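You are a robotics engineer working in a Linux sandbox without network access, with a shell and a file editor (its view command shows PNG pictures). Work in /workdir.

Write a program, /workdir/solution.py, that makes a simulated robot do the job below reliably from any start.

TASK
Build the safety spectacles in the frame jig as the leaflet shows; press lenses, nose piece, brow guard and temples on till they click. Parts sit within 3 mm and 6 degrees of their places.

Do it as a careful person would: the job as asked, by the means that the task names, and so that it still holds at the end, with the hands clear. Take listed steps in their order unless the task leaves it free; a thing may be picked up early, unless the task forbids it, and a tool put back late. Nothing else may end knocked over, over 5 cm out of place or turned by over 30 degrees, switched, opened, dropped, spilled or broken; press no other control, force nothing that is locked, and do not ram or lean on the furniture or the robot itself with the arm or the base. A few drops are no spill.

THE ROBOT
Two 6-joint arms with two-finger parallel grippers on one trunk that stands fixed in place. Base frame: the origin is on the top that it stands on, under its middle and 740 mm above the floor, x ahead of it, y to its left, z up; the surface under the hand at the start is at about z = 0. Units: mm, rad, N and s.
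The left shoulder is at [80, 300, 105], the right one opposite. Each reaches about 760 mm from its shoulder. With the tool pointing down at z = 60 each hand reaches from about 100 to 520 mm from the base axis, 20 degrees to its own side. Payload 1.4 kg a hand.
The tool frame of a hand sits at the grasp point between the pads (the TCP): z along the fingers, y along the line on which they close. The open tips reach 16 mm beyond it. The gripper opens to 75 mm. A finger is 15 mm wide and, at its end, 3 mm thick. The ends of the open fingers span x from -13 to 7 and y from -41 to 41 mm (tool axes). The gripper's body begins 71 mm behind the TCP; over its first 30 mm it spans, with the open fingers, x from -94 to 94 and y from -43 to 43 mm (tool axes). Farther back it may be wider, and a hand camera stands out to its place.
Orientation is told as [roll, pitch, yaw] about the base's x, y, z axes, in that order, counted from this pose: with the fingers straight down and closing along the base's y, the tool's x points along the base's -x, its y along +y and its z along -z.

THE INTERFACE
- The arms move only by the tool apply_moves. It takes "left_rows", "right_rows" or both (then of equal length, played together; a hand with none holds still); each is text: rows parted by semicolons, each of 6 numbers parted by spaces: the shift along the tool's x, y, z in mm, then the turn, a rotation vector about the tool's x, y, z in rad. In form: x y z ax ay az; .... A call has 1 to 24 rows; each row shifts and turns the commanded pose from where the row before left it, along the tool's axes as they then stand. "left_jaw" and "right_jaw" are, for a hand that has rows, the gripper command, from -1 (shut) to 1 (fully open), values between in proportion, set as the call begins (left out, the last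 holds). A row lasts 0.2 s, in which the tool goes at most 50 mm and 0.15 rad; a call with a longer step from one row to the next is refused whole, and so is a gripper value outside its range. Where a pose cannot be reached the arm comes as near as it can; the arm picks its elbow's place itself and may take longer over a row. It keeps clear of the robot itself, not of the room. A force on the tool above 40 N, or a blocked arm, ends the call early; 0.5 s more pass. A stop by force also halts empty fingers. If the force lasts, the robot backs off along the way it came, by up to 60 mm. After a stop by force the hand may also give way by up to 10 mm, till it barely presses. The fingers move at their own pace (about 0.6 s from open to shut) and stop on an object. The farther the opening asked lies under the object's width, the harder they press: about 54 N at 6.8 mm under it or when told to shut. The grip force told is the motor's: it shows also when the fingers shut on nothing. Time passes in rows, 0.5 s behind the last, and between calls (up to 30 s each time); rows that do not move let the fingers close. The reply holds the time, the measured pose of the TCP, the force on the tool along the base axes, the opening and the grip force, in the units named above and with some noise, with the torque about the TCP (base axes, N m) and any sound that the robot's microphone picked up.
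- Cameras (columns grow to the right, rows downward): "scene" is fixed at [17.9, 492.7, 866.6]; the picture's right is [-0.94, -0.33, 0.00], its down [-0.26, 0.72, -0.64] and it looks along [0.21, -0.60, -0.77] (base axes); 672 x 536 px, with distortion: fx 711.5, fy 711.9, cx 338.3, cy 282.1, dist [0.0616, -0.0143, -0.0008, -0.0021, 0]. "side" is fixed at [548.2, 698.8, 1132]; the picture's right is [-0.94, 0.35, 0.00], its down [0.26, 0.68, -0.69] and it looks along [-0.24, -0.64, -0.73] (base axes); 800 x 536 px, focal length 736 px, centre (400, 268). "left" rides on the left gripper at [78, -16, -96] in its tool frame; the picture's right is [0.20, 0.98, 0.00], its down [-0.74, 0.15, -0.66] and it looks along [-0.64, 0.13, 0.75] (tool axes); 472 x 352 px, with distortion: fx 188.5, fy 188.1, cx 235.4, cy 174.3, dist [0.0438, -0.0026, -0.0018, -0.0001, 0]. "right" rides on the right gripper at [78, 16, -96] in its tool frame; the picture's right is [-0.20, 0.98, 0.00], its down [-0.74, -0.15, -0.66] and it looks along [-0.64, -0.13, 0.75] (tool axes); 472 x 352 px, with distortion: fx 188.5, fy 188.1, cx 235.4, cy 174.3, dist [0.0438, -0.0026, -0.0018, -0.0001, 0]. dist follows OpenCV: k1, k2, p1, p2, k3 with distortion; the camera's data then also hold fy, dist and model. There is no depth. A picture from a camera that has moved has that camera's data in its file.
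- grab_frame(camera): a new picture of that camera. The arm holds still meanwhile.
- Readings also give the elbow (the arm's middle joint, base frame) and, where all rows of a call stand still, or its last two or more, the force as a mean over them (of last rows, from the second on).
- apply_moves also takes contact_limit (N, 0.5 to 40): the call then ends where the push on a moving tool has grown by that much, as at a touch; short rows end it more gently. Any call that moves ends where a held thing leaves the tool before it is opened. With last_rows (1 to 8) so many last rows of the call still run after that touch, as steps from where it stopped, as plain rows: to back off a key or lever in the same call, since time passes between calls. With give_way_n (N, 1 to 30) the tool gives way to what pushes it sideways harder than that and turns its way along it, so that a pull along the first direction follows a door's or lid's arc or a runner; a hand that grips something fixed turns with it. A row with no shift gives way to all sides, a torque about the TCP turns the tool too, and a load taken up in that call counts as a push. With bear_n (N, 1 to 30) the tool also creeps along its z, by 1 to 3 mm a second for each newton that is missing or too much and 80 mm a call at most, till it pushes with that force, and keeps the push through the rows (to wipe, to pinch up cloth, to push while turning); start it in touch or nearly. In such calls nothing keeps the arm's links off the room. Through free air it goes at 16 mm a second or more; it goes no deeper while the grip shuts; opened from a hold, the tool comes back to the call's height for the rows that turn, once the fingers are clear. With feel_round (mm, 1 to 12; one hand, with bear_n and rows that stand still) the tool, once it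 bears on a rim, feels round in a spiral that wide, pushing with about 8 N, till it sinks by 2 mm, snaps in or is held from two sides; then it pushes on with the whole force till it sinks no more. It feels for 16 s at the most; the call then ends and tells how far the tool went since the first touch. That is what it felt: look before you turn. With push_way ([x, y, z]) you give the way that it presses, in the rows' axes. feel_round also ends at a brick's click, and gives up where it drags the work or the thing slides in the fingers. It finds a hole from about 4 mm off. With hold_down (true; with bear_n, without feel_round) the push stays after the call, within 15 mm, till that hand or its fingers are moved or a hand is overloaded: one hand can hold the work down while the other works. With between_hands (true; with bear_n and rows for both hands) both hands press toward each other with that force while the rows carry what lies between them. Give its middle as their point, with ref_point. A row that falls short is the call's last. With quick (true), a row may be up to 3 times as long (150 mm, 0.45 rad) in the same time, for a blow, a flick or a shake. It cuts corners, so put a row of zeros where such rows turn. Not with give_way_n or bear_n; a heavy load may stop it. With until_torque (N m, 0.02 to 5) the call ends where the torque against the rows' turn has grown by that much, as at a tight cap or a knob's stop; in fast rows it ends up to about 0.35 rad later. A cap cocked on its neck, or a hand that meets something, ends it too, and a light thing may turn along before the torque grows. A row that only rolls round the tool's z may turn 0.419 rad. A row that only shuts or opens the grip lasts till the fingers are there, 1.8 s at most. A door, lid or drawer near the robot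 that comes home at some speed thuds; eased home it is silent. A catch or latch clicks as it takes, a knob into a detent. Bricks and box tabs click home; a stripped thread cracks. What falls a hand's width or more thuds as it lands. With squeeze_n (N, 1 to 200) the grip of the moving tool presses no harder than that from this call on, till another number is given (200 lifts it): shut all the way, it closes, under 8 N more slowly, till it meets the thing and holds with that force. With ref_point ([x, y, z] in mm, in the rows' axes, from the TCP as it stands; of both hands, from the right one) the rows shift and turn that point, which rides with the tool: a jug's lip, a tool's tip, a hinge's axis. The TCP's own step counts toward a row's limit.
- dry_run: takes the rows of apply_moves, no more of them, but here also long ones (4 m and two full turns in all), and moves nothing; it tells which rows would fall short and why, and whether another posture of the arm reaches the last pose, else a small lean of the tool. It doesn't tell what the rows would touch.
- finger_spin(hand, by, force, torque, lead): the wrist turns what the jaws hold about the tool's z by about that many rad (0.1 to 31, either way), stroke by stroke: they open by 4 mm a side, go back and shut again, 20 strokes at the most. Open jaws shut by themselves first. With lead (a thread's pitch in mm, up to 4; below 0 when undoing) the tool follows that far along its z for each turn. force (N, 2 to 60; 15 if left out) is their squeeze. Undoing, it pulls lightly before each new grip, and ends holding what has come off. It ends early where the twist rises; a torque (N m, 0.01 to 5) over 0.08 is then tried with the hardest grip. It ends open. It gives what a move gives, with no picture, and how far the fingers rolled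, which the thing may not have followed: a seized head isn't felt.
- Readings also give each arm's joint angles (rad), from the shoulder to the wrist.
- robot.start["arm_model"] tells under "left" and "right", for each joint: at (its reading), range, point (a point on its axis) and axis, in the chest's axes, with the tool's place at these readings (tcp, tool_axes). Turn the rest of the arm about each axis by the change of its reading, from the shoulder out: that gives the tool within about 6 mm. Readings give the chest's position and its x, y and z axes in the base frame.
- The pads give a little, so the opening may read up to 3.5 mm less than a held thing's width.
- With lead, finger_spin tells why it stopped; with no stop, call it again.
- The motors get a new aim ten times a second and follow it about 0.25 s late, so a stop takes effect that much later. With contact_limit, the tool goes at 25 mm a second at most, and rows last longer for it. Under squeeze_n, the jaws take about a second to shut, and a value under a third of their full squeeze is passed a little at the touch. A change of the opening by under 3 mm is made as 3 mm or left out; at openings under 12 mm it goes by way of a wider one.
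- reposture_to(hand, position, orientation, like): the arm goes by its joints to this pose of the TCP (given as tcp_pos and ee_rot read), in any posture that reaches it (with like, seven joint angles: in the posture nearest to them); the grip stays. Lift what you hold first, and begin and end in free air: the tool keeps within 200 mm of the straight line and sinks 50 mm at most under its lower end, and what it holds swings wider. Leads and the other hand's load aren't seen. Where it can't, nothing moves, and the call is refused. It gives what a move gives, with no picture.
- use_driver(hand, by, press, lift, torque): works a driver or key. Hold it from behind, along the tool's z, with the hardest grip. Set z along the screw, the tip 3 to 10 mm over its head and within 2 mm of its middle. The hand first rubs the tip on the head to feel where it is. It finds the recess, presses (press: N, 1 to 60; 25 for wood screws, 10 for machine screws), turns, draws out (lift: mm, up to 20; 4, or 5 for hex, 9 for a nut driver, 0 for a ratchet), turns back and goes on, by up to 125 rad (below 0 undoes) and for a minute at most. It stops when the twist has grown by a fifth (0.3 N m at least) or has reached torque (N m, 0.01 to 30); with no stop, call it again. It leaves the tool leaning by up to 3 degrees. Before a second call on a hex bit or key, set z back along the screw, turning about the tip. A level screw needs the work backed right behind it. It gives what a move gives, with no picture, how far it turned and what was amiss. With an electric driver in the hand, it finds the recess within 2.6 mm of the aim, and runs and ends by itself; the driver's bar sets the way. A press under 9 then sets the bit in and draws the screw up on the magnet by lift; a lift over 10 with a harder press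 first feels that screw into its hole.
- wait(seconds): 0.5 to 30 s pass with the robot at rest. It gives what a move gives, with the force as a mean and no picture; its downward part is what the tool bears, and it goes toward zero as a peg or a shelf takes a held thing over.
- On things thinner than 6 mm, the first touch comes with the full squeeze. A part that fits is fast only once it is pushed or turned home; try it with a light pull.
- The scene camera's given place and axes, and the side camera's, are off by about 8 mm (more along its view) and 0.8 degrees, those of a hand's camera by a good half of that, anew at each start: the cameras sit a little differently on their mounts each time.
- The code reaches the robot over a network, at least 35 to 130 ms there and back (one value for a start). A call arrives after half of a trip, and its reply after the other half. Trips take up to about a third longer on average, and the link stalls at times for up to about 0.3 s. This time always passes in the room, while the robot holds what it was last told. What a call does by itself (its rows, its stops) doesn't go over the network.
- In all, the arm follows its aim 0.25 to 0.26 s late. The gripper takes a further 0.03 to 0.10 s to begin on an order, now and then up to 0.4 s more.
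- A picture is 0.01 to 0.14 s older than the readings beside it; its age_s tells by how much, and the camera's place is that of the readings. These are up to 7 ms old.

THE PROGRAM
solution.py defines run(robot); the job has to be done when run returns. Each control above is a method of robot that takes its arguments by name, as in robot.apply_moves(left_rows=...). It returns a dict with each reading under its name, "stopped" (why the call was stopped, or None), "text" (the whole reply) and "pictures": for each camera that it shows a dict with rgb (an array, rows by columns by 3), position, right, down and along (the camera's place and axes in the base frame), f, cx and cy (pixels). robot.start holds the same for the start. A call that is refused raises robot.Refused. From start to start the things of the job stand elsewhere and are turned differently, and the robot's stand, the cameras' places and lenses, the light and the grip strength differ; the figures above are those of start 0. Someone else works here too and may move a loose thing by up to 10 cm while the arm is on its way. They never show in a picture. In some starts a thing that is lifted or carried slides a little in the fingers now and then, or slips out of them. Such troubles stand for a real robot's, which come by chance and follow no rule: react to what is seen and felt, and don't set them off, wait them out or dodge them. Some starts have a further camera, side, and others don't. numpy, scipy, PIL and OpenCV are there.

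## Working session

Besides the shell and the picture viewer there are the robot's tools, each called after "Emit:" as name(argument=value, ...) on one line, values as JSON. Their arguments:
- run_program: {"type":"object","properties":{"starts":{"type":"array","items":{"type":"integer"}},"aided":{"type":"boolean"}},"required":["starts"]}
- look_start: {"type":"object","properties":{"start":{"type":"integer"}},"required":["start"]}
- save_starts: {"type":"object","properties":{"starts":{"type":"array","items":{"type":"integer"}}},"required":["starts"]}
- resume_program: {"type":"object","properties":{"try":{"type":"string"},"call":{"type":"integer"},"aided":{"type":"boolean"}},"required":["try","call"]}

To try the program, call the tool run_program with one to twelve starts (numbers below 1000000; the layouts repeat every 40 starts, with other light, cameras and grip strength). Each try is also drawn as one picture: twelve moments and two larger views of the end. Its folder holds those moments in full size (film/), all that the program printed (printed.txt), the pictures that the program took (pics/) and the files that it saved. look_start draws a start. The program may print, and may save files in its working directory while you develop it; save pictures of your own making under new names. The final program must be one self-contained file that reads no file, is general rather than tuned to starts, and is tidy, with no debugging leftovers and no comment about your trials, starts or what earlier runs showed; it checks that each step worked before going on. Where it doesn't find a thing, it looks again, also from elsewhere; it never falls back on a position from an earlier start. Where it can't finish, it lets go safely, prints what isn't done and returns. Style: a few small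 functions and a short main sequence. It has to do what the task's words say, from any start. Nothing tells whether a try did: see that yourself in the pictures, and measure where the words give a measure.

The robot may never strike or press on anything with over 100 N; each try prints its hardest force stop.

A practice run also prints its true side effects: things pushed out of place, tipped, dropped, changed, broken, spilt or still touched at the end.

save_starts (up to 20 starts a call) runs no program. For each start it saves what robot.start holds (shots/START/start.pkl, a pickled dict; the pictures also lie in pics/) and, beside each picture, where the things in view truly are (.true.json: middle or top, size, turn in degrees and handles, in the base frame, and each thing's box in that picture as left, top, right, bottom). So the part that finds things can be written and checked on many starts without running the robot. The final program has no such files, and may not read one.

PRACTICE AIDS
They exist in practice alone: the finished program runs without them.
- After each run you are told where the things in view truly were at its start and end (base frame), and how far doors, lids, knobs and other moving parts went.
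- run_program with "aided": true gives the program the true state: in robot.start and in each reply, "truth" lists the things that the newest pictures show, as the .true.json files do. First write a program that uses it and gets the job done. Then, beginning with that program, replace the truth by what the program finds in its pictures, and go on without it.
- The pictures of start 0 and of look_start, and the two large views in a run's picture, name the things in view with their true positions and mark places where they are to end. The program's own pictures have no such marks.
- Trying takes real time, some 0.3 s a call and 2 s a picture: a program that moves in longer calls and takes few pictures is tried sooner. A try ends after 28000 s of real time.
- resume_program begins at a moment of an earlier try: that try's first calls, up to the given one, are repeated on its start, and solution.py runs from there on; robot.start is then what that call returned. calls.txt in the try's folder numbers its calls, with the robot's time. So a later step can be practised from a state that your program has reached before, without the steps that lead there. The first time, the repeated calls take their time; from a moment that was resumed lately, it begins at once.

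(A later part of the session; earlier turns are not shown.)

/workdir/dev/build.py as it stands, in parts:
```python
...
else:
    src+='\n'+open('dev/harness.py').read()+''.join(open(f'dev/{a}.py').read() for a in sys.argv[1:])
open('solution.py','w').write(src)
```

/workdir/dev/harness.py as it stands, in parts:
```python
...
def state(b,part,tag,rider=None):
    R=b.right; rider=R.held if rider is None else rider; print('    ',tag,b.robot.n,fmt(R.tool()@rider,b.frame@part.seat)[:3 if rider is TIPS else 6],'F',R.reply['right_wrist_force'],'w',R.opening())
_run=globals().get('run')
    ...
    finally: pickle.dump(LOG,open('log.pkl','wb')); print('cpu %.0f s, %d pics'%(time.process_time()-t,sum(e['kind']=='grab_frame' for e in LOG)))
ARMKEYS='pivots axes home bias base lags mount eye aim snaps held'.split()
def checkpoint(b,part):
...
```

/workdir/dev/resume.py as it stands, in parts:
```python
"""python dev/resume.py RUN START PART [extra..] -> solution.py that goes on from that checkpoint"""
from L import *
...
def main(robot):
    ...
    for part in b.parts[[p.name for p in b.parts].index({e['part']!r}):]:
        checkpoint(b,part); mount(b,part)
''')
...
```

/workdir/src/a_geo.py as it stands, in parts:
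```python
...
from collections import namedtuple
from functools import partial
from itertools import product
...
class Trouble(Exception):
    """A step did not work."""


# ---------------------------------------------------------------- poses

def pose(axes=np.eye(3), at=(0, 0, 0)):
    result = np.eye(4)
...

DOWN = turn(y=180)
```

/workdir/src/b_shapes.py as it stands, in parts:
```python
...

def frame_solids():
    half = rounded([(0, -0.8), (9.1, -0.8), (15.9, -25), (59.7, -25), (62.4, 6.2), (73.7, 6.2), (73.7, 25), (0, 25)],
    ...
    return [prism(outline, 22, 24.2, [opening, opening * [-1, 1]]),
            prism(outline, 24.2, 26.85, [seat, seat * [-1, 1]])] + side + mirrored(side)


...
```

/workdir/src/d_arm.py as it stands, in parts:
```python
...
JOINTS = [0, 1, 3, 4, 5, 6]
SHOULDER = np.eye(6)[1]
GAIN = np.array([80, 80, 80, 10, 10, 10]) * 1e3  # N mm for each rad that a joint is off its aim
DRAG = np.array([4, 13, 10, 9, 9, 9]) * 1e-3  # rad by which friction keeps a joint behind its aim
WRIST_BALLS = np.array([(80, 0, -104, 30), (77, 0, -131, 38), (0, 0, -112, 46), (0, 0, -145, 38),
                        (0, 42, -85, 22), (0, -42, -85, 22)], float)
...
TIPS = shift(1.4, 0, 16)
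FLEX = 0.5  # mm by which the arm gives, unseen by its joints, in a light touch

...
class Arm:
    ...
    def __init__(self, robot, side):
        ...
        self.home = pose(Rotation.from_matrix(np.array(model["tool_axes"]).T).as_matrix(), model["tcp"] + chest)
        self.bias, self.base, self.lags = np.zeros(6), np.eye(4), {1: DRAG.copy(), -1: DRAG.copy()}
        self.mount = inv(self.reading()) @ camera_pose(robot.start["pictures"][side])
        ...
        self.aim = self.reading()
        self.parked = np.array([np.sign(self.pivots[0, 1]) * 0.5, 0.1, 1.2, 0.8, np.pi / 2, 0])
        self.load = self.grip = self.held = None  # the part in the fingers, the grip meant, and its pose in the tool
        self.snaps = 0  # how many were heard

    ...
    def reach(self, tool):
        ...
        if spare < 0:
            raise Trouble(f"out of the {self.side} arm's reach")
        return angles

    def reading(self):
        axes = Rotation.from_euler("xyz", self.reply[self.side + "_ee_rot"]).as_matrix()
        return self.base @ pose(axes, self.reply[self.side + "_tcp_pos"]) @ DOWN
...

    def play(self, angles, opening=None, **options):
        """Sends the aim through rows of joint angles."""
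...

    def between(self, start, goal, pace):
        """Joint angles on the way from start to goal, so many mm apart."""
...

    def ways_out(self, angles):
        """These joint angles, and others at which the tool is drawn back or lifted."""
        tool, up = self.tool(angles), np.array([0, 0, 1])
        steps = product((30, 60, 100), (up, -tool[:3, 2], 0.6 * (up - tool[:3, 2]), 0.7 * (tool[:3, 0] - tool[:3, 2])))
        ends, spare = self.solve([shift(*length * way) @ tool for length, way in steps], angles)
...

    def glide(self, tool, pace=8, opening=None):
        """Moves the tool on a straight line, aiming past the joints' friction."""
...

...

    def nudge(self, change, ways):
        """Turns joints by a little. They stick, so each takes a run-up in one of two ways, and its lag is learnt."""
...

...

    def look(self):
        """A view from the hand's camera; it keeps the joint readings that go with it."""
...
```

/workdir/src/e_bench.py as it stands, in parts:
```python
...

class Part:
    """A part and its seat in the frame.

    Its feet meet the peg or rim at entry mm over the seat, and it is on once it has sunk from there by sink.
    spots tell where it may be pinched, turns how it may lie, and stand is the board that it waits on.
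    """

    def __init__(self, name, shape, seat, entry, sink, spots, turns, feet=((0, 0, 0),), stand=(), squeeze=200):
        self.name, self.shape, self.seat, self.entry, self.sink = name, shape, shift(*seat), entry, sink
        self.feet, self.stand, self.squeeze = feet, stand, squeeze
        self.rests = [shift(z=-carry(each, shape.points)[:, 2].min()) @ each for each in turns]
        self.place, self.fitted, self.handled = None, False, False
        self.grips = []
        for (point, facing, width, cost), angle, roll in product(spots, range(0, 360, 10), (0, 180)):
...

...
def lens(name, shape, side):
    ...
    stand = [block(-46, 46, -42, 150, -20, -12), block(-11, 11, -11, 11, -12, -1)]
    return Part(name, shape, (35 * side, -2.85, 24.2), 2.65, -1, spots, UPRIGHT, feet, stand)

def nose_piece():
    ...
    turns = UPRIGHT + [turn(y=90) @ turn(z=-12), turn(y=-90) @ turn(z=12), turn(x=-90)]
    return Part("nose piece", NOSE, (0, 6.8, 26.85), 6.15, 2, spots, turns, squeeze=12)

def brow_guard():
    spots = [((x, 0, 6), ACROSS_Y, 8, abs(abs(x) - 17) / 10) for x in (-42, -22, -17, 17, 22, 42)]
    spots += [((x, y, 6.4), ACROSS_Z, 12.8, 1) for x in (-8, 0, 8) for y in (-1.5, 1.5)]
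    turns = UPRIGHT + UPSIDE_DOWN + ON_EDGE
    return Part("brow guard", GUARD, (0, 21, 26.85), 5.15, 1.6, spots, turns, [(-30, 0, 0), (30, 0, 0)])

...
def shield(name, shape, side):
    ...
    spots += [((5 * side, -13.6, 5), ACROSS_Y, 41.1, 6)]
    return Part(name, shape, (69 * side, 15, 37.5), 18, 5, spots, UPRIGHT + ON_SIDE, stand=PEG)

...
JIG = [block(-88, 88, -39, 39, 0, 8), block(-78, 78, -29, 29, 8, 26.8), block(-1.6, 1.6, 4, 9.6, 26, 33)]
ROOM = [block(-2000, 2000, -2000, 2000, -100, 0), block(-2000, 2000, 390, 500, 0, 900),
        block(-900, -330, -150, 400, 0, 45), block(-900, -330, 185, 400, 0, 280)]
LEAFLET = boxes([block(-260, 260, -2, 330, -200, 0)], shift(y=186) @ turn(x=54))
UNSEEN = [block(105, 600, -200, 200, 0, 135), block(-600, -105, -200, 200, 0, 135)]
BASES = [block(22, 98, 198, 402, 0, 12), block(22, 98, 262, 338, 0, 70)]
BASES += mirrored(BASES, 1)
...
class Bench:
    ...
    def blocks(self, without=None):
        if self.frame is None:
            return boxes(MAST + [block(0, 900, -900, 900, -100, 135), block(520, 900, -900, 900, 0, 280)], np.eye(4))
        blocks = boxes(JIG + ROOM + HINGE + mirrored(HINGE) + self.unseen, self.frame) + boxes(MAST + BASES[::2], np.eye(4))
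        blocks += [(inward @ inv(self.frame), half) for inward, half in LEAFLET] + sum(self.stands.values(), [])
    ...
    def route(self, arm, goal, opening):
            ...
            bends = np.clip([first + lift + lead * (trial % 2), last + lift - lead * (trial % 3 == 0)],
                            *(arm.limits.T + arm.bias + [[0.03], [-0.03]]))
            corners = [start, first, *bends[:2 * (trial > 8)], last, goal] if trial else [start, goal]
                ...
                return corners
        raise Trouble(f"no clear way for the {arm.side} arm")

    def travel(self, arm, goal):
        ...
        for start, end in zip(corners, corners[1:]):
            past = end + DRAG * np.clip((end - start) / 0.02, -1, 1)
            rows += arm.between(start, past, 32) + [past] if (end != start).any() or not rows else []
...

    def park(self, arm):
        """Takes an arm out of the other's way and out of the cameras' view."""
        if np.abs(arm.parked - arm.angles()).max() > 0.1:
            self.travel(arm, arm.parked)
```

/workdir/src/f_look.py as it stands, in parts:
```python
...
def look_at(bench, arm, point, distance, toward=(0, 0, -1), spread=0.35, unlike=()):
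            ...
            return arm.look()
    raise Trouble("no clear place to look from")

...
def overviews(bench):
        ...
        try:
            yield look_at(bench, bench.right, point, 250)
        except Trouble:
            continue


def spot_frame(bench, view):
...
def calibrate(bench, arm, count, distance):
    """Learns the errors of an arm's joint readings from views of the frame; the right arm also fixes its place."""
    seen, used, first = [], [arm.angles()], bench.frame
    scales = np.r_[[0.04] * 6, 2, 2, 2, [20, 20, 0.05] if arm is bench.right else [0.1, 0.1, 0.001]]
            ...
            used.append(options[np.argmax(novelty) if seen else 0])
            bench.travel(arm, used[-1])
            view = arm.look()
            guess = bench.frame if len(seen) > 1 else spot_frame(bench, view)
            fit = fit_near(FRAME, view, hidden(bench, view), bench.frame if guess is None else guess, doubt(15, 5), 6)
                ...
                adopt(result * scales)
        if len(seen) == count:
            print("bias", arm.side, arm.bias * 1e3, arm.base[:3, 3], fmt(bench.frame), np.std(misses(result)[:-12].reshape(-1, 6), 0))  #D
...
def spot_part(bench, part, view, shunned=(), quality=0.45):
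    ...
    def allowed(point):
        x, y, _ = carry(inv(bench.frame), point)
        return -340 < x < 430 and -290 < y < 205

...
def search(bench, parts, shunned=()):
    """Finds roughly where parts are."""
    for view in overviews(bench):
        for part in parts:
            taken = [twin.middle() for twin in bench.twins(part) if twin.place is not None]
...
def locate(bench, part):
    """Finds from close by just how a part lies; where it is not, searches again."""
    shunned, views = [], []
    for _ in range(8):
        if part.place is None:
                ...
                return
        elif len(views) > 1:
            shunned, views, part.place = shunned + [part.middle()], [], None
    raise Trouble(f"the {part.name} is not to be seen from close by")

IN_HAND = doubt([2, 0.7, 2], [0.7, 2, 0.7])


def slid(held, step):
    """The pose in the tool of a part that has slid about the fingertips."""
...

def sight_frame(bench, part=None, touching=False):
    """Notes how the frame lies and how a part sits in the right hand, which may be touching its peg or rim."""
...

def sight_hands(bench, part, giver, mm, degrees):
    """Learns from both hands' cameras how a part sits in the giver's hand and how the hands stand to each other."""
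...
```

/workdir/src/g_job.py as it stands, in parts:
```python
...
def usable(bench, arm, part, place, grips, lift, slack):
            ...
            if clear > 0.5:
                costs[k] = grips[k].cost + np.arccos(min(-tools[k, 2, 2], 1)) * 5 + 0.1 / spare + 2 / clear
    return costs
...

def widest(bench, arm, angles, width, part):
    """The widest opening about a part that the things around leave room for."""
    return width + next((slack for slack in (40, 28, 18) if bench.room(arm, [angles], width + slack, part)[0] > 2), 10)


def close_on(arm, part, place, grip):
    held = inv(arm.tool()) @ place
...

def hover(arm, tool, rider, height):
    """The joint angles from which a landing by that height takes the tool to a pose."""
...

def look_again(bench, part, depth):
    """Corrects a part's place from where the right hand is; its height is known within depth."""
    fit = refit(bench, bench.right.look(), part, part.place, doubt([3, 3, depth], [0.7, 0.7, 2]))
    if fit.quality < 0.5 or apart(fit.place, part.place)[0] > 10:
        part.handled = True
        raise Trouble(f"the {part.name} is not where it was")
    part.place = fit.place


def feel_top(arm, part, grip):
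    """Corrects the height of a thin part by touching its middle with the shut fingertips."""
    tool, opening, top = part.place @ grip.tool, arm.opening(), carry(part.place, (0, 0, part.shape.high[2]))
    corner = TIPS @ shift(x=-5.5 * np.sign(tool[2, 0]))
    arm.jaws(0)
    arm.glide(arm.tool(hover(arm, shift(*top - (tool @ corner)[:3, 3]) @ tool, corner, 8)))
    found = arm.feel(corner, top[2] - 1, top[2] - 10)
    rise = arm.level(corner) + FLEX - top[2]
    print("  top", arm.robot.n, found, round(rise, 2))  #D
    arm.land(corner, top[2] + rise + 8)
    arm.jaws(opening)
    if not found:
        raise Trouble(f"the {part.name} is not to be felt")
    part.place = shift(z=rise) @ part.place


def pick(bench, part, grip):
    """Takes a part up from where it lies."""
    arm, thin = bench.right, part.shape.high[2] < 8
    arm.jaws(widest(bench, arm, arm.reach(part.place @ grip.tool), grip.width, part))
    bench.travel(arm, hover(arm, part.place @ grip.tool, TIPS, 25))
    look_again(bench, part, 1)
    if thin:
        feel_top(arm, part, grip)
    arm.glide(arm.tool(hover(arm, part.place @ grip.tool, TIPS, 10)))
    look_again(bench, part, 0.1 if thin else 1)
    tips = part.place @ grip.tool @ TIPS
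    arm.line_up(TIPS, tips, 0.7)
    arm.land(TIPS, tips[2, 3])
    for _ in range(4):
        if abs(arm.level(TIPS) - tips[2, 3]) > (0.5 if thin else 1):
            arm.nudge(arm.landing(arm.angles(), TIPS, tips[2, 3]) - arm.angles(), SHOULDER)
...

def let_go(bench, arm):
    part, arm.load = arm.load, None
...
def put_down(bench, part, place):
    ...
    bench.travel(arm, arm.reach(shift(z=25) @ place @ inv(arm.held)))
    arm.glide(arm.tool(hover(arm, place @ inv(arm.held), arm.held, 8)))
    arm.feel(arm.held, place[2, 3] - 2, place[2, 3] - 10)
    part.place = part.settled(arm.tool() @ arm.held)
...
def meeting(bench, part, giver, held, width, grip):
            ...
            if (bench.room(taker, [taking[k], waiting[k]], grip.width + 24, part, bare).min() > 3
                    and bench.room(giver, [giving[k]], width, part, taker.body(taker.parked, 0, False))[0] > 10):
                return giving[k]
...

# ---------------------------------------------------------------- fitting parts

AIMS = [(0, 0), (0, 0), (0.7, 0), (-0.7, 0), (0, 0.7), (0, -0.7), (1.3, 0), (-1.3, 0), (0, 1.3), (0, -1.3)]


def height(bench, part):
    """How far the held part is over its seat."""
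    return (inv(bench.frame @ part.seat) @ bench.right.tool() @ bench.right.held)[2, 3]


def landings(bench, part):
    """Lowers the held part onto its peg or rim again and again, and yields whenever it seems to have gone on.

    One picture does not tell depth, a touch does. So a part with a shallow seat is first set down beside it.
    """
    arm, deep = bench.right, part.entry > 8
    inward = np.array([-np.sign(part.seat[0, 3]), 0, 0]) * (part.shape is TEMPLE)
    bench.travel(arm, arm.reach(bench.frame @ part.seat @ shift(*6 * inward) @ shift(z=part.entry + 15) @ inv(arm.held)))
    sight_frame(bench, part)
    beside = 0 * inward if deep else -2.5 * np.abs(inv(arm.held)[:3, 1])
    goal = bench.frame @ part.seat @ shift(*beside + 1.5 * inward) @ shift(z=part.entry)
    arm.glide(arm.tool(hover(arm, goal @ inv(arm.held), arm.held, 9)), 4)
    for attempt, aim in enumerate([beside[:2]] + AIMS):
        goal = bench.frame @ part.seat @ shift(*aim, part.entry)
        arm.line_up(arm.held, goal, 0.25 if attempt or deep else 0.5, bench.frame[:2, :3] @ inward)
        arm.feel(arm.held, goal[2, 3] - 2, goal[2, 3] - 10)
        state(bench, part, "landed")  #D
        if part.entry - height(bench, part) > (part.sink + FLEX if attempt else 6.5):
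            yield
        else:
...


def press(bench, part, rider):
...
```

```bash
cd /workdir; cp -r src /tmp/src_ctx4; cat dev/ed.py; cat > /tmp/e1.py <<'E'
import sys; sys.path.insert(0,'dev')
from ed import *
sub('src/a_geo.py','''    """A step did not work."""
''','''    """A step did not work."""


class NoWay(Trouble):
    """A move could not be planned."""
''')
sub('src/a_geo.py','DOWN = turn(y=180)\n','DOWN, UP = turn(y=180), np.array([0, 0, 1])')
f='src/d_arm.py'
between(f,'SHOULDER = ','WRIST_BALLS','''SHOULDER, WRIST = np.eye(6)[1], np.array([0, 0, 0, 1, 1, 1])
GAIN = np.array([80, 80, 80, 10, 10, 10]) * 1e3  # N mm for each rad that a joint is off its aim
DRAG = np.array([5, 6, 14, 13, 12, 12]) * 1e-3  # rad by which friction keeps an unloaded joint behind its aim
''')
sub(f,'FLEX = 0.5  # mm by which the arm gives, unseen by its joints, in a light touch','''FLEX = 0.6  # mm by which the arm gives, unseen by its joints, in a light touch


def lowest_tip(tool):
    """Where the shut fingertips meet a level face."""
    return TIPS @ shift(x=-5.5 * np.clip(tool[2, 0] / 0.1, -1, 1))''')
sub(f,'{1: DRAG.copy(), -1: DRAG.copy()}','{1: np.zeros(6), -1: np.zeros(6)}')
sub(f,'''        self.parked = np.array([np.sign(self.pivots[0, 1]) * 0.5, 0.1, 1.2, 0.8, np.pi / 2, 0])
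''','''        self.seen = []  # joint readings, and the frame's pose before the camera at them
''')
sub(f,'self.snaps = 0  # how many were heard','self.clicks = 0  # parts heard to snap in, less those that popped out again')
sub(f,'raise Trouble(f"out of the {self.side} arm\'s reach")\n        return angles','raise NoWay(f"out of the {self.side} arm\'s reach")\n        return angles')
between(f,'    def play(self','    def between(self','''    def drag(self, angles):
        """How far friction keeps each joint behind its aim. The shoulder's grows as the arm reaches out."""
        return DRAG + SHOULDER * 3.5e-5 * norm((self.chain(angles)[1][0, 4] - self.pivots[0])[:2])

    def play(self, angles, opening=None, **options):
        """Sends the aim through rows of joint angles."""
        if opening is not None:
            options[self.side + "_jaw"] = float(np.clip(opening / 37.5 - 1, -1, 1))
        rows = []
        for aim in self.chain(np.array(angles) - self.bias)[0]:
            step = gap(inv(self.aim) @ aim, np.eye(4))
            count = int(max(norm(step[:3]) / 48, norm(step[3:]) / 0.145)) + 1
            back = Rotation.from_rotvec(np.outer(np.arange(count), -step[3:] / count))
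            rows += [" ".join(f"{value:.5f}" for value in np.r_[moved, step[3:]] / count)
                     for moved in back.apply(step[:3])]
            self.aim = aim
        for first in range(0, len(rows), 24):
            problem = self.send(**{self.side + "_rows": "; ".join(rows[first:first + 24])}, **options)
            if problem:
                self.resync()
                raise Trouble(f"{self.side} arm: {problem}")

    def send(self, **arguments):
        """Makes one call and tells what went wrong in it, if anything."""
        try:
            self.reply = self.robot.apply_moves(**arguments)
        except self.robot.Refused as refusal:
            return str(refusal)
        heard, stopped = str(self.reply.get("heard")), self.reply["stopped"] or ""
        self.clicks += heard.count("snap") - heard.count("pop")
        if self.reply.get("heard"): print("   heard", self.robot.n, heard)  #D
        if self.load and ("left the tool" in stopped or self.opening() < 0.3 * self.grip.width):
            part, self.load = self.load, None
            part.place = None
            return f"the {part.name} has slipped out"
        return stopped or ("out of reach" if "out of reach" in self.reply["text"] else None)

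    def resync(self):
        """Sets the robot's aim to the present pose, so that it is known."""
        self.aim = self.reading()
        position, orientation, like = (self.reply[f"{self.side}_{key}"] for key in ("tcp_pos", "ee_rot", "joint angles"))
        with suppress(self.robot.Refused):
            self.reply = self.robot.reposture_to(hand=self.side, position=position, orientation=orientation, like=like)

''')
sub(f,'''        tool, up = self.tool(angles), np.array([0, 0, 1])
        steps = product((30, 60, 100), (up, -tool[:3, 2], 0.6 * (up - tool[:3, 2]), 0.7 * (tool[:3, 0] - tool[:3, 2])))''','''        tool = self.tool(angles)
        steps = product((30, 60, 100), (UP, -tool[:3, 2], 0.6 * (UP - tool[:3, 2]), 0.7 * (tool[:3, 0] - tool[:3, 2])))''')
sub(f,'''            raise Trouble(f"out of the {self.side} arm's reach")
        way = np.clip(way, *(self.limits.T + self.bias + [[0.025], [-0.025]]))
        way += DRAG * np.clip((way[-1] - start) / 0.004, -1, 1)
        self.play(list(way) + [way[-1]], opening)
''','''            raise NoWay(f"out of the {self.side} arm's reach")
        way = np.clip(way, *(self.limits.T + self.bias + [[0.03], [-0.03]]))
        way += self.drag(way[-1]) * np.clip((way[-1] - start) / 0.004, -1, 1)
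        self.play([*way, way[-1]])
''')
sub(f,'def glide(self, tool, pace=8, opening=None):','def glide(self, tool, pace=8):')
between(f,'    def nudge(self','    def look(self','''    def nudge(self, goal, joints=1, clear=UP):
        """Sets some joints finely. They stick, so each takes a run-up, from the clear side, and its lag is learnt."""
        start, drag = self.angles(), self.drag(goal)
        ways = joints * np.where(clear @ self.rates(goal, (self.tool(goal) @ TIPS)[:3, 3])[:3] > 50, -1, 1)
        goal = np.where(ways, goal, start)
        back = goal - ways * (1.7 * drag + 0.007)
        ahead = goal + ways * (drag + np.where(ways > 0, self.lags[1], self.lags[-1]))
        self.play([back, back, ahead, ahead])
        for way, lags in self.lags.items():
            learnt = 0.4 * (ways == way) * np.clip(way * (goal - self.angles()), -0.006, 0.006)
            self.lags[way] = np.clip(lags + learnt, -0.008, 0.008)

    def hover(self, tool, rider, height):
        """The joint angles from which the shoulder alone, sinking the rider by that height, takes the tool to a pose."""
        return self.landing(self.reach(tool), rider, (tool @ rider)[2, 3] + height)

    def line_up(self, rider, goal, within, clear=UP):
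        """Sets the wrist so that a landing takes the rider to within so many mm of the goal."""
        for attempt in range(6):
            landing = self.landing(self.angles(), rider, goal[2, 3])
            place = self.tool(landing) @ rider
            rates = self.rates(landing, place[:3, 3])
            rates = (rates - np.outer(rates[:, 1], rates[2] / rates[2, 1]))[[0, 1, 5], 3:]
            change = np.r_[0, 0, 0, np.linalg.solve(rates, gap(goal, place)[[0, 1, 5]])]
            joints = WRIST * (np.abs(change) > within * (1 + attempt / 4) / np.array([1, 1, 1, 240, 190, 35]))
            if not attempt: miss = gap(goal, place)[[0, 1, 5]] * [1, 1, 57.3]  #D
            if not joints.any():
                break
            self.nudge(self.angles() + np.clip(change, -0.04, 0.04), joints, clear)
        print("     line", self.robot.n, attempt, miss, gap(goal, place)[[0, 1, 5]] * [1, 1, 57.3], self.lags[1] * 1e3)  #D

    def level(self, rider):
        return (self.tool() @ rider)[2, 3]

    def land(self, rider, level):
        """Takes the rider to a level by the shoulder alone, while friction holds the other joints."""
        start = self.angles()
        goal = self.landing(start, rider, level)
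        drag = SHOULDER * self.drag(goal) * np.sign(goal - start)
        self.play([angles + drag for angles in self.between(start, goal, 2) + [goal]])

    def feel(self, rider, high, low):
        """Lands the rider at ever lower levels. Tells whether something has held it up."""
        start = self.angles()
        step = -0.008 * self.rates(start, (self.tool() @ rider)[:3, 3])[2, 1]
        self.land(rider, high)
        for level in np.arange(high - step, low - 2 * step, -step):
            before = self.level(rider)
            self.play([self.landing(start, rider, level) + SHOULDER * self.drag(start)] * 2)
            print("      feel", self.robot.n, round(before, 2), round(level, 1), round(self.level(rider), 2), self.reply[self.side + "_wrist_force"])  #D
            if self.level(rider) > max(level + 1.4 * step, before - 0.4 * step):
                return True
            if self.level(rider) < low:
                break
        return False

    def push(self, start, rider, force):
        """Bears straight down with about that force on a rider that is held up where it is at these joint angles."""
        extra = -force * self.rates(start, (self.tool(start) @ rider)[:3, 3])[2] / GAIN + SHOULDER * self.drag(start)
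        self.play([start + extra * share for share in (0.8, 0.9, 1, 1)])

''')
sub('src/a_geo.py','from functools','from contextlib import suppress\nfrom functools')

f='src/e_bench.py'
between(f,'class Part:','        self.rests = ','''class Part:
    """A part and its seat in the frame.

    Its feet meet the peg or rim at entry mm over the seat, and it is on once they have sunk from there by sink.
    A low part is then pressed on its crown. spots tell where it may be pinched, turns how it may lie, and stand is
    the board that it waits on.
    """

    def __init__(self, name, shape, seat, entry, sink, spots, turns, feet=((0, 0, 0),), crown=None, stand=(),
                 squeeze=200, clicks=True):
        self.name, self.shape, self.seat, self.entry, self.sink = name, shape, shift(*seat), entry, sink
        self.feet, self.crown, self.stand, self.squeeze, self.clicks = feet, crown, stand, squeeze, clicks
''')
sub(f,'2.65, -1, spots, UPRIGHT, feet, stand)','2.4, 0, spots, UPRIGHT + UPSIDE_DOWN, feet, 5.6, stand)')
sub(f,'6.15, 2, spots, turns, squeeze=12)','6.15, 2, spots, turns, crown=12, squeeze=16)')
sub(f,'abs(abs(x) - 17) / 10) for x in (-42, -22, -17, 17, 22, 42)]','abs(abs(x) - 22) / 10) for x in (-42, -27, -22, 22, 27, 42)]')
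sub(f,'5.15, 1.6, spots, turns, [(-30, 0, 0), (30, 0, 0)])','5.15, 1.5, spots, turns, [(-30, 0, 0), (30, 0, 0)], 12.3)')
sub(f,'18, 5, spots, UPRIGHT + ON_SIDE, stand=PEG)','18, 5, spots, UPRIGHT + ON_SIDE, stand=PEG, clicks=False)')
sub(f,'''block(-2000, 2000, 390, 500, 0, 900),
''','''block(-2000, 2000, 390, 500, 0, 900),
        block(330, 500, -2000, 2000, 0, 900),
''')
sub(f,'''        if self.frame is None:
            return boxes(MAST + [block(0, 900, -900, 900, -100, 135), block(520, 900, -900, 900, 0, 280)], np.eye(4))
''','''        if self.frame is None:
            return boxes(MAST + UNKNOWN, np.eye(4))
''')
sub(f,'BASES = [block','UNKNOWN = [block(0, 900, -900, 900, -100, 135), block(520, 900, -900, 900, 0, 280), block(0, 900, -600, -415, 0, 900)]\nBASES = [block')
sub(f,'raise Trouble(f"no clear way','raise NoWay(f"no clear way')
sub(f,'end + DRAG * np.clip','end + arm.drag(end) * np.clip')
sub(f,'[[0.03], [-0.03]]','[[0.04], [-0.04]]')
between(f,'    def park(self','        if np.abs(arm.parked','''    def parking(self, arm):
        """Joint angles at which an arm is out of the other's way and out of the cameras' view."""
        outward = np.sign(arm.pivots[0, 1])
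        options = np.array([(outward * swing, 0.1, 1.2, 0.8, np.pi / 2, 0) for swing in (0.5, 0.25, 0, -0.1)])
        return options[np.argmax(np.minimum(clearance(self.blocks(), *arm.body(options, 75, False))[...], 30))]

    def park(self, arm):
''')
s=open(f).read(); s=s[:s.index('        if np.abs(arm.parked')]+'''        if np.abs(self.parking(arm) - arm.angles()).max() > 0.1:
            self.travel(arm, self.parking(arm))
'''
s=s.replace('''        return options[np.argmax(np.minimum(clearance(self.blocks(), *arm.body(options, 75, False))[...], 30))]''','''        centres, radii = arm.body(options, 75, loaded=False)
        return options[np.argmax(np.minimum(clearance(self.blocks(), centres[:, 7:], radii[7:]), 30))]''')
open(f,'w').write(s)

f='src/f_look.py'
sub(f,'raise Trouble("no clear place to look from")','raise NoWay("no clear place to look from")')
sub(f,'''        try:
            yield look_at(bench, bench.right, point, 250)
        except Trouble:
            continue
''','''        with suppress(NoWay):
            yield look_at(bench, bench.right, point, 250)
''')
sub(f,'seen, used, first = [], [arm.angles()], bench.frame','seen, used, first = arm.seen, [arm.angles()] + [readings for readings, _ in arm.seen], flat(bench.frame)')
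sub(f,'''            bench.travel(arm, used[-1])
            view = arm.look()
''','''            bench.travel(arm, used[-1])
            view = arm.look()
''')
sub(f,'if len(seen) == count:','if len(seen) >= count:')
sub(f,'-340 < x < 430','-340 < x < 330')
sub(f,'''    """Finds roughly where parts are."""
''','''    """Finds roughly where parts are."""
    bench.park(bench.right)
''')
sub(f,'''        except Trouble:
            shunned, views, part.place = shunned + [part.middle()], [], None
            continue''','''        except NoWay:
            shunned, views, part.place = shunned + [part.middle()], [], None
            continue''')
sub(f,'''        elif len(views) > 1:
            shunned, views, part.place = shunned + [part.middle()], [], None''','''        elif len(views) > 2 and part.stands():
            part.handled, views = True, []
        elif len(views) > 1 and not part.stands():
            shunned, views, part.place = shunned + [part.middle()], [], None''')
sub(f,'''    shunned, views = [], []
    for _ in range(8):''','''    shunned, views = [], []
    for _ in range(12):''')
between(f,'IN_HAND = ','def slid(','''FIRM, IN_HAND, SLID = doubt(0.6, 0.5), doubt([2, 0.7, 2], [0.7, 2, 0.7]), doubt([6, 0.7, 6], [0.7, 15, 0.7])


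''')
between(f,'def sight_frame(','def sight_hands(','''def sight_frame(bench, view):
    """Notes how the frame lies as the right hand has it before it."""
    fit = fit_near(FRAME, view, hidden(bench, view), flat(bench.frame), doubt([3, 3, 1.5], [0.5, 0.5, 1]), 2.5)
    print("  frame", bench.robot.n, fmt(fit.place), fit.qualities, fit.counts, fit.values[6:])  #D
    if fit.quality < 0.45:
        snap(bench, [view], None, bench.frame, "lost")  #D
        raise Trouble("the frame is not in its place")
    bench.frame = fit.place
    for part in bench.parts:
        part.place = bench.frame @ part.seat if part.fitted else part.place


def sight_load(bench, view, touching=False):
    """Notes how the part sits in the right hand. Its touch on the peg or rim tells the depth that a picture doesn't."""
    part, held = bench.right.load, bench.right.held
    sight = Sight(part.shape, view, hidden(bench, view, part), lambda values: view.tool @ slid(held, values))

    def felt(values):
        feet = carry(inv(bench.frame @ part.seat) @ sight.where(values), part.feet)
        return (feet[:, 2].min() - part.entry) / 0.3 * touching

    fit = Fit([sight], FIRM * ([2.5, 1, 2.5, 1, 1, 1] if touching else 1), (2, 2, 2), felt=felt)
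    if fit.quality < 0.7:
        starts = [(x, 0, z, 0, tilt, 0) for x, z, tilt in product((-4, 0, 4), (0, 4), (-0.25, 0, 0.25))]
        moved = best_fit([sight], SLID, starts, felt=felt)
        print("   moved?", moved.values[:6] * DEG, moved.qualities, moved.counts)  #D
        fit = moved if moved.quality > max(1.5 * fit.quality, 0.45) else fit
    bench.right.held = slid(held, fit.values)
    print("  load", bench.robot.n, "touch" * touching, fit.values[:6] * DEG, fit.qualities, fit.counts, fit.values[6:], "off", fmt(fit.place, bench.frame @ part.seat))  #D
    snap(bench, [view], part, fit.place, "touch" * touching)  #D


def feel_eye(bench):
    """Learns how far the right fingertips are from their camera by touching the frame's brow with them."""
    arm, brow = bench.right, shift(47, 20, FRAME_TOP) @ turn(z=90) @ DOWN
    arm.jaws(0)
    bench.travel(arm, arm.hover(bench.frame @ brow @ inv(TIPS), TIPS, 20))
    arm.nudge(arm.hover(bench.frame @ brow @ inv(TIPS), TIPS, 12))
    sight_frame(bench, arm.look())
    arm.line_up(TIPS, bench.frame @ brow, 1)
    found = arm.feel(TIPS, FRAME_TOP + 3, FRAME_TOP - 9)
    view = arm.look()
    arm.rise(20)
    arm.jaws(75)
    if not found:
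        raise Trouble("the frame is not to be felt")
    sight_frame(bench, view)
    local = inv(bench.frame) @ view.tool
    ray = (TIPS - arm.eye)[:3, 3]
    arm.eye = shift(*ray * ((local @ lowest_tip(local))[2, 3] - FRAME_TOP) / (local[2, :3] @ ray)) @ arm.eye
    print("felt eye", fmt(local @ TIPS)[:3], local[2, :3])  #D


''')
sub('src/b_shapes.py','def frame_solids():','FRAME_TOP = 26.85\n\n\ndef frame_solids():')
sub('src/b_shapes.py','prism(outline, 24.2, 26.85,','prism(outline, 24.2, FRAME_TOP,')

f='src/g_job.py'
sub(f,'0.1 / spare + 2 / clear','0.1 / spare + 5 / clear')
between(f,'def widest(','def close_on(','''def widest(bench, arm, angles, width, part):
    """The widest opening about a part that the things around leave room for."""
    return width + next((slack for slack in (40, 28, 18, 12) if bench.room(arm, [angles], width + slack, part)[0] > 3), 8)


''')
between(f,'def hover(','def let_go(','''def look_again(bench, part, depth):
    """Corrects a part's place from where the right hand is; its height is known within depth."""
    fit = refit(bench, bench.right.look(), part, part.place, doubt([3, 3, depth], [0.7, 0.7, 2]))
    if fit.quality < 0.4 or apart(fit.place, part.place)[0] > 10:
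        raise Trouble(f"the {part.name} is not where it was")
    part.place = fit.place


def feel_top(arm, part, grip):
    """Corrects the height of a thin part by touching its middle with the shut fingertips."""
    tool, opening = part.place @ grip.tool, arm.opening()
    top, tip = part.middle() + UP * part.crown / 2, lowest_tip(tool)
    arm.jaws(0)
    arm.glide(arm.tool(arm.hover(shift(*top - (tool @ tip)[:3, 3]) @ tool, tip, 8)))
    found = arm.feel(tip, top[2] + 1, top[2] - 8)
    rise = arm.level(tip) + FLEX - top[2]
    print("  top", arm.robot.n, found, round(rise, 2))  #D
    arm.land(tip, top[2] + rise + 10)
    arm.jaws(opening)
    if not found:
        raise Trouble(f"the {part.name} is not to be felt")
    part.place = shift(z=rise) @ part.place


def pick(bench, part, grip):
    """Takes a part up from where it lies."""
    arm, thin = bench.right, part.shape.high[2] < 8
    arm.jaws(widest(bench, arm, arm.reach(part.place @ grip.tool), grip.width, part))
    bench.travel(arm, arm.hover(part.place @ grip.tool, TIPS, 25))
    look_again(bench, part, 1)
    if thin:
        feel_top(arm, part, grip)
    arm.nudge(arm.hover(part.place @ grip.tool, TIPS, 11))
    look_again(bench, part, 0.1 if thin else 1)
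    tips = part.place @ grip.tool @ TIPS
    arm.line_up(TIPS, tips, 0.7)
    arm.land(TIPS, tips[2, 3])
    for _ in range(4):
        if abs(arm.level(TIPS) - tips[2, 3]) > (0.5 if thin else 1):
            arm.nudge(arm.landing(arm.angles(), TIPS, tips[2, 3]), SHOULDER)
    place, part.handled = part.place, True
    close_on(arm, part, place, grip)
    part.place = None
    arm.rise(25)


''')
sub(f,'arm.tool(hover(arm, place @ inv(arm.held), arm.held, 8))','arm.tool(arm.hover(place @ inv(arm.held), arm.held, 8))')
sub(f,'arm.feel(arm.held, place[2, 3] - 2, place[2, 3] - 10)','arm.feel(arm.held, place[2, 3], place[2, 3] - 10)')
sub(f,'taker.body(taker.parked, 0, False)','taker.body(bench.parking(taker), 0, False)')
s=open(f).read(); s=s[:s.index('# ---------------------------------------------------------------- fitting parts')]+'''# ---------------------------------------------------------------- fitting parts

def offset(bench, part):
    """How far the held part is beside its seat, and how high its feet are over it."""
    local = inv(bench.frame @ part.seat) @ bench.right.tool() @ bench.right.held
    return local[:2, 3], carry(local, part.feet)[:, 2]


def likeliest(misses):
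    """Where the way into the seat most likely is, after landings that missed it."""
    spots = np.array(list(product(np.linspace(-2, 2, 21), repeat=2)))
    chance = np.exp(-(spots ** 2).sum(1))
    for miss in misses:
        chance *= 1 - 0.8 * np.exp(-1.5 * ((spots - miss) ** 2).sum(1))
    return spots[np.argmax(chance)]


def land_at(bench, part, aim, inward):
    """Lowers the held part at a spot beside its seat till it touches or has gone on, and looks at it there."""
    arm, clear = bench.right, UP + bench.frame[:3, :3] @ inward
    spot = part.seat @ shift(*aim, part.entry)
    arm.nudge(arm.hover(bench.frame @ spot @ shift(*inward) @ inv(arm.held), arm.held, 7), clear=clear)
    view = arm.look()
    sight_frame(bench, view)
    sight_load(bench, view)
    goal = bench.frame @ spot
    arm.line_up(arm.held, goal, 0.25, clear)
    arm.feel(arm.held, goal[2, 3] - 1, goal[2, 3] - 7)
    state(bench, part, f"landed {aim}")  #D
    view = arm.look()
    sight_frame(bench, view)
    return view


def landings(bench, part):
    """Lowers the held part onto its peg or rim again and again, and yields whenever it has gone on.

    On short pegs it is first set down beside the hole, to learn how high their tops are.
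    """
    arm, misses = bench.right, []
    inward = np.array([-np.sign(part.seat[0, 3]), 0, 0]) * (part.shape is TEMPLE)
    above = part.seat @ shift(*8 * inward + UP * (part.entry + 18))
    bench.travel(arm, arm.reach(bench.frame @ above @ inv(arm.held)))
    view = arm.look()
    sight_frame(bench, view)
    sight_load(bench, view)
    for attempt in range(12):
        probing = attempt == 0 and 0 < part.sink < 3
        view = land_at(bench, part, (2.7, 0) if probing else likeliest(misses), inward)
        sunk = part.entry - offset(bench, part)[1].max()
        touching = abs(sunk) < 3 and (probing or sunk < part.sink or not part.sink)
        sight_load(bench, view, touching)
        beside, heights = offset(bench, part)
        if (norm(beside) < 0.9 and heights.max() < part.entry + 1.5 if not part.sink
                else not touching and sunk > part.sink and norm(beside) < 3):
            yield
        elif part.sink:
            misses.append(beside)
        if sunk > 5:
            arm.rise(part.entry + 6 - offset(bench, part)[1].min(), 4)
        else:
            arm.land(arm.held, (bench.frame @ part.seat)[2, 3] + part.entry + 8)
    raise Trouble(f"the {part.name} does not find its seat")


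def press(bench, part, rider):
    """Presses harder and harder till the part clicks, and once more. Tells whether it has stayed in."""
    arm, clicks, start = bench.right, bench.right.clicks, bench.right.angles()
    for force in (7, 13, 18, 22, 26, 30, 34):
        clicked = arm.clicks > clicks
        arm.push(start, rider, force)
        state(bench, part, force, rider)  #D
        if clicked or (arm.tool(start) @ rider - arm.tool() @ rider)[2, 3] > 16:
            break
    arm.push(start, rider, 2)
    return arm.clicks > clicks


def press_crown(bench, part):
    """Presses a part that lies in its seat with the shut fingertips."""
    arm = bench.right
    tool, tip = arm.tool(), lowest_tip(arm.tool())
    crown = part.seat @ shift(z=part.crown + 2)
    arm.jaws(0)
    arm.glide(arm.tool(arm.hover(pose(tool[:3, :3], (bench.frame @ crown)[:3, 3]) @ inv(tip), tip, 10)))
    sight_frame(bench, arm.look())
    goal = pose(tool[:3, :3], (bench.frame @ crown)[:3, 3])
    arm.line_up(tip, goal, 0.6)
    clicked = arm.feel(tip, goal[2, 3] + 1, goal[2, 3] - 6) and press(bench, part, tip)
    arm.rise(20)
    return clicked


def slide_down(bench, part):
    """Takes a part down the hinge's tongue. Tells whether it is home."""
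    arm = bench.right
    arm.glide(bench.frame @ part.seat @ shift(z=-1) @ inv(arm.held), 2.5)
    state(bench, part, "down")  #D
    if part.clicks:
        return press(bench, part, arm.held)
    arm.feel(arm.held, arm.level(arm.held) - 2, (bench.frame @ part.seat)[2, 3] - 5)
    view = arm.look()
    sight_frame(bench, view)
    sight_load(bench, view)
    return abs(offset(bench, part)[1].max()) < 3


def withdraw(bench, part):
    """Lets go of a part in its seat and draws the fingers off, watching that the frame does not come along."""
    arm = bench.right
    let_go(bench, arm)
    part.place, part.fitted, start = bench.frame @ part.seat, True, arm.tool()
    for aside in (0, 8, 16):
        with suppress(Trouble):
            arm.glide(shift(z=4) @ start @ shift(z=-18), 6)
            view = arm.look()
            sight_frame(bench, view)
            return view
        arm.glide(start, 4)
        arm.glide(shift(*bench.frame[:3, 0] * np.sign((inv(bench.frame) @ start)[0, 3]) * 8) @ start, 4)
        start = arm.tool()
    raise Trouble("the frame is not in its place")


def fit(bench, part):
    """Puts the held part on its seat and presses it home."""
    for _ in landings(bench, part):
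        if part.crown or slide_down(bench, part):
            break
    view = withdraw(bench, part)
    snap(bench, [view], part, part.place, "off")  #D
    if part.crown and not (press_crown(bench, part) or press_crown(bench, part)):
        part.fitted, part.place = False, part.place @ shift(z=2)
        raise Trouble(f"the {part.name} does not click")
    print("FITTED", part.name, bench.robot.n)  #D


# ---------------------------------------------------------------- the job

def learn_hands(bench):
    """Lifts the hands clear and finds where their cameras sit."""
    for arm in (bench.right, bench.left):
        arm.glide(shift(z=50) @ arm.tool() @ turn(y=-12), 30)
        arm.resync()
        for _ in range(4):
            if find_eye(arm):
                break
            arm.glide(shift(x=-30, z=10) @ arm.tool() @ turn(y=-8, z=20), 30)
    bench.park(bench.left)


def learn_right_arm(bench):
    find_frame(bench)
    calibrate(bench, bench.right, 5, 175)
    feel_eye(bench)
    calibrate(bench, bench.right, 8, 175)


def survey(bench):
    """Finds all parts, the tall ones from close by."""
    search(bench, bench.parts[6:] + bench.parts[:6])
    bench.unseen = []
    for part in bench.parts[6:]:
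        locate(bench, part)


def learn_left_arm(bench):
    bench.park(bench.right)
    calibrate(bench, bench.left, 5, 230)
    bench.park(bench.left)


def mount(bench, part):
    fetch(bench, part)
    fit(bench, part)


def back_off(bench):
    """Lifts the hands off whatever they were at."""
    for arm in (bench.right, bench.left):
        if not bench.other(arm).load or not arm.load:
            with suppress(Trouble):
                arm.rise(20 * (arm.tool()[2, 3] < 110))


def insist(bench, step, *arguments):
    """Does a step, and after a trouble backs off and does it again."""
    for left in range(5, -1, -1):
        try:
            return step(bench, *arguments)
        except Trouble as trouble:
            print(f"Trouble: {trouble}.")
            print("TROUBLE", bench.robot.n)  #D
            back_off(bench)
            if not left:
                raise


def run(robot):
    bench = Bench(robot)
    for step in (learn_hands, learn_right_arm, survey, learn_left_arm):
        insist(bench, step)
    for part in bench.parts:
        checkpoint(bench, part)  #D
        insist(bench, mount, part)
    bench.park(bench.right)
'''
open(f,'w').write(s)
sub('dev/harness.py',"eye aim snaps held'","eye aim clicks held'")
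sub('dev/harness.py',"if rider is TIPS else 6","if rider is not R.held else 6")
sub('dev/resume.py','mount(b,part)','insist(b,mount,part)')
E
python /tmp/e1.py && python dev/build.py && cat dev/fake.py
```

```text
def sub(f,a,b,c=1):
    f='/workdir/src/'+f+'.py' if '/' not in f else f
    s=open(f).read(); assert s.count(a)>=1,(f,a); assert c==0 or s.count(a)==1,('many',f,a); open(f,'w').write(s.replace(a,b))
def between(f,a,b,new):
    """replace from marker a up to (not including) marker b; b=None -> to the end"""
    f='/workdir/src/'+f+'.py' if '/' not in f else f
    s=open(f).read(); i=s.index(a); j=len(s) if b is None else s.index(b,i+1); open(f,'w').write(s[:i]+new+s[j:])
"""Kinematic stand-in with flat-shaded pictures, to catch bugs: python dev/fake.py START"""
from L import *
import runpy
exec(open('dev/tr.py').read())
COL={'lens':(45,45,48),'nose':(190,160,20),'guard':(215,90,25),'shield':(100,125,160),'temple':(25,35,80)}
class Fake:
    class Refused(Exception): pass
    def __init__(s,n):
        s.st=pickle.load(open(f'shots/{n}/start.pkl','rb')); s.things=[t for f in sorted(glob.glob(f'shots/{n}/pics/*.true.json')) for t in json.load(open(f))['things']]
        s.arms={h:Arm(Still(s.st),h) for h in('left','right')}; s.T={h:a.reading() for h,a in s.arms.items()}; s.q={h:a.angles() for h,a in s.arms.items()}; s.w={h:75. for h in s.T}; s.C=dict(s.T)
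        if not any(t['name']=='frame front' for t in s.things):
            h=[t for t in s.things if 'hinge' in t['name']][0]; s.things.append(dict(name='frame front',centre=[h['pivot'][0]-15,h['pivot'][1]+(69 if 'right' in h['name'] else -69),28],yaw=-90))
        s.F=true_frame(s.things); s.parts=all_parts(); s.hold={}; s.t=0; s.sound=''
        for p in s.parts: p.place=true_place(p,s.things)
        if s.parts[1].place is None: s.parts[1].place=s.parts[0].place@shift(y=-70)
        for k,y in((5,-65),(7,70),(6,135)): s.parts[k].place=s.parts[4].place@shift(y=y)
        s.stand={p.name:p.place for p in s.parts}
        s.start=dict(s.st); s.start.update(s.reply()); s.start['pictures']={c:s.pic(c) for c in s.st['pictures']}
    def reply(s):
        r=dict(stopped=None,text=s.sound,time_s=s.t,truth=s.things,pictures={})
        if s.sound: r['heard']=s.sound
        s.sound=''
        for h,T in s.T.items():
            q=s.q[h]; r.update({h+'_tcp_pos':T[:3,3].copy(),h+'_ee_rot':Rotation.from_matrix((T@DOWN)[:3,:3]).as_euler('xyz'),h+'_joint angles':np.r_[q[:2],0,q[2:]],h+'_gripper_width':s.w[h],h+'_gripper_force':0,h+'_wrist_force':[0,0,0],h+'_mean force':[0,0,0]})
        return r
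    def pic(s,c):
        p=dict(s.st['pictures'][c]); C=s.T[c]@s.arms[c].mount if c in s.T else camera_pose(p); p['dist']=[0]*5
        p.update(position=C[:3,3],right=C[:3,0],down=C[:3,1],along=C[:3,2]); v=View(p,C); im=np.full(v.rgb.shape,(190,190,185),np.float32)
        items=[(FRAME.solids+HINGE+mirrored(HINGE),s.F,(25,35,80),1e9)]+[(q.shape.face.solids,q.place,[v for k,v in COL.items() if k in q.name][0],norm(carry(q.place,q.shape.middle)-C[:3,3])) for q in s.parts]
        items+=[(finger_solids(s.w[h])+palm_solids(s.w[h]),s.T[h],(35,35,35),-(h==c)) for h in s.T]
        for so,pl,col,_ in sorted(items,key=lambda i:-i[3]):
            m=cv2.resize(np.roll(v.mask([(so,pl)]),(2,2),(0,1)).astype(np.float32),tuple(v.size),interpolation=cv2.INTER_AREA)[...,None]; im=im*(1-m)+m*col
        p['rgb']=cv2.GaussianBlur(im,(0,0),.6).astype(np.uint8); return p
    def grab_frame(s,camera): return dict(pictures={camera:s.pic(camera)},text='',stopped=None)
    def wait(s,seconds): return s.reply()
    def apply_moves(s,**k):
        for h in s.T:
            if h+'_rows' not in k: continue
            if h+'_jaw' in k:
                w=(k[h+'_jaw']+1)*37.5; got=None
                for p in s.parts:
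                    P=carry(inv(s.T[h])@p.place,p.shape.points); P=P[(P[:,2]<16)&(P[:,2]>-20)&(P[:,0]<8)&(P[:,0]>-5-.86*(16-P[:,2]))&(abs(P[:,1])<s.w[h]/2+1)]
                    if len(P) and np.ptp(P[:,1])>w and not p.fitted: got=p; w=np.ptp(P[:,1])
                s.w[h]=w; old=s.hold.pop(h,(None,))[0]
                if got: s.hold[h]=got,inv(s.T[h])@got.place
                elif old and not any(x[0] is old for x in s.hold.values()):
                    for seat in [old.seat]+([shift(x=-2*old.seat[0,3])@old.seat] if 'temple' in old.name else []):
                        if apart(old.place,s.F@seat)[0]<6: old.place=s.F@seat; old.fitted=True
            rows=[np.array(r.split(),float) for r in k[h+'_rows'].split(';')]; assert len(rows)<=24
            for r in rows:
                assert norm(r[:3])<=50 and norm(r[3:])<=.15; s.C[h]=s.C[h]@twist(np.eye(4),r); s.t+=.2; old=s.q[h],s.T[h]
                q,room=s.arms[h].solve(s.C[h],s.q[h]); s.q[h]=np.clip(s.q[h],q[0]-DRAG,q[0]+DRAG); s.T[h]=s.arms[h].tool(s.q[h])
                low=carry(s.T[h],(1.4,0,16)); hp=s.hold.get(h)
                off=(inv(s.F@hp[0].seat)@s.T[h]@hp[1])[:3,3] if hp else None; was=(inv(s.F@hp[0].seat)@old[1]@hp[1])[2,3] if hp else 0
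                if hp and 'temple' in hp[0].name and abs(off[0])>100: off[0]-=138*np.sign(off[0])
                floor=max([0]+[carry(p.place,p.shape.points)[:,2].max() for p in s.parts if norm((p.middle()-low)[:2])<15 and p.shape.high[2]<15])
                lim=(0 if norm(off[:2])<.9 or was<hp[0].entry-.3 else hp[0].entry) if hp else 0
                under=(lim-off[2] if norm(off[:2])<15 else -(s.T[h]@hp[1])[2,3]) if hp else floor-carry(s.T[h],[(-4.2,0,16),(6.8,0,16)])[:,2].min() if s.w[h]<1 else -1
                if under>0:
                    lifted=shift(z=under)@s.T[h]; old=s.arms[h].solve(lifted,s.q[h])[0][0],lifted
                    s.q[h],s.T[h]=old
                    if q[0][1]-s.q[h][1]>.06 and not lim: s.sound='snap'
                if room[0]<-.005 and room[0]>-1 and (np.minimum(q[0]-s.arms[h].limits[:,0],s.arms[h].limits[:,1]-q[0])<0).any(): print('FAKE: out of reach',h,q,room)
            if h in s.hold: s.hold[h][0].place=s.T[h]@s.hold[h][1]
        s.t+=.5; return s.reply()
if __name__=='__main__':
    g=runpy.run_path('solution.py')
    for n in sys.argv[1:]:
        os.chdir('/workdir'); r=Fake(int(n)); os.chdir('/tmp'); print('== start',n); g['run'](r); print('time',r.t)
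```

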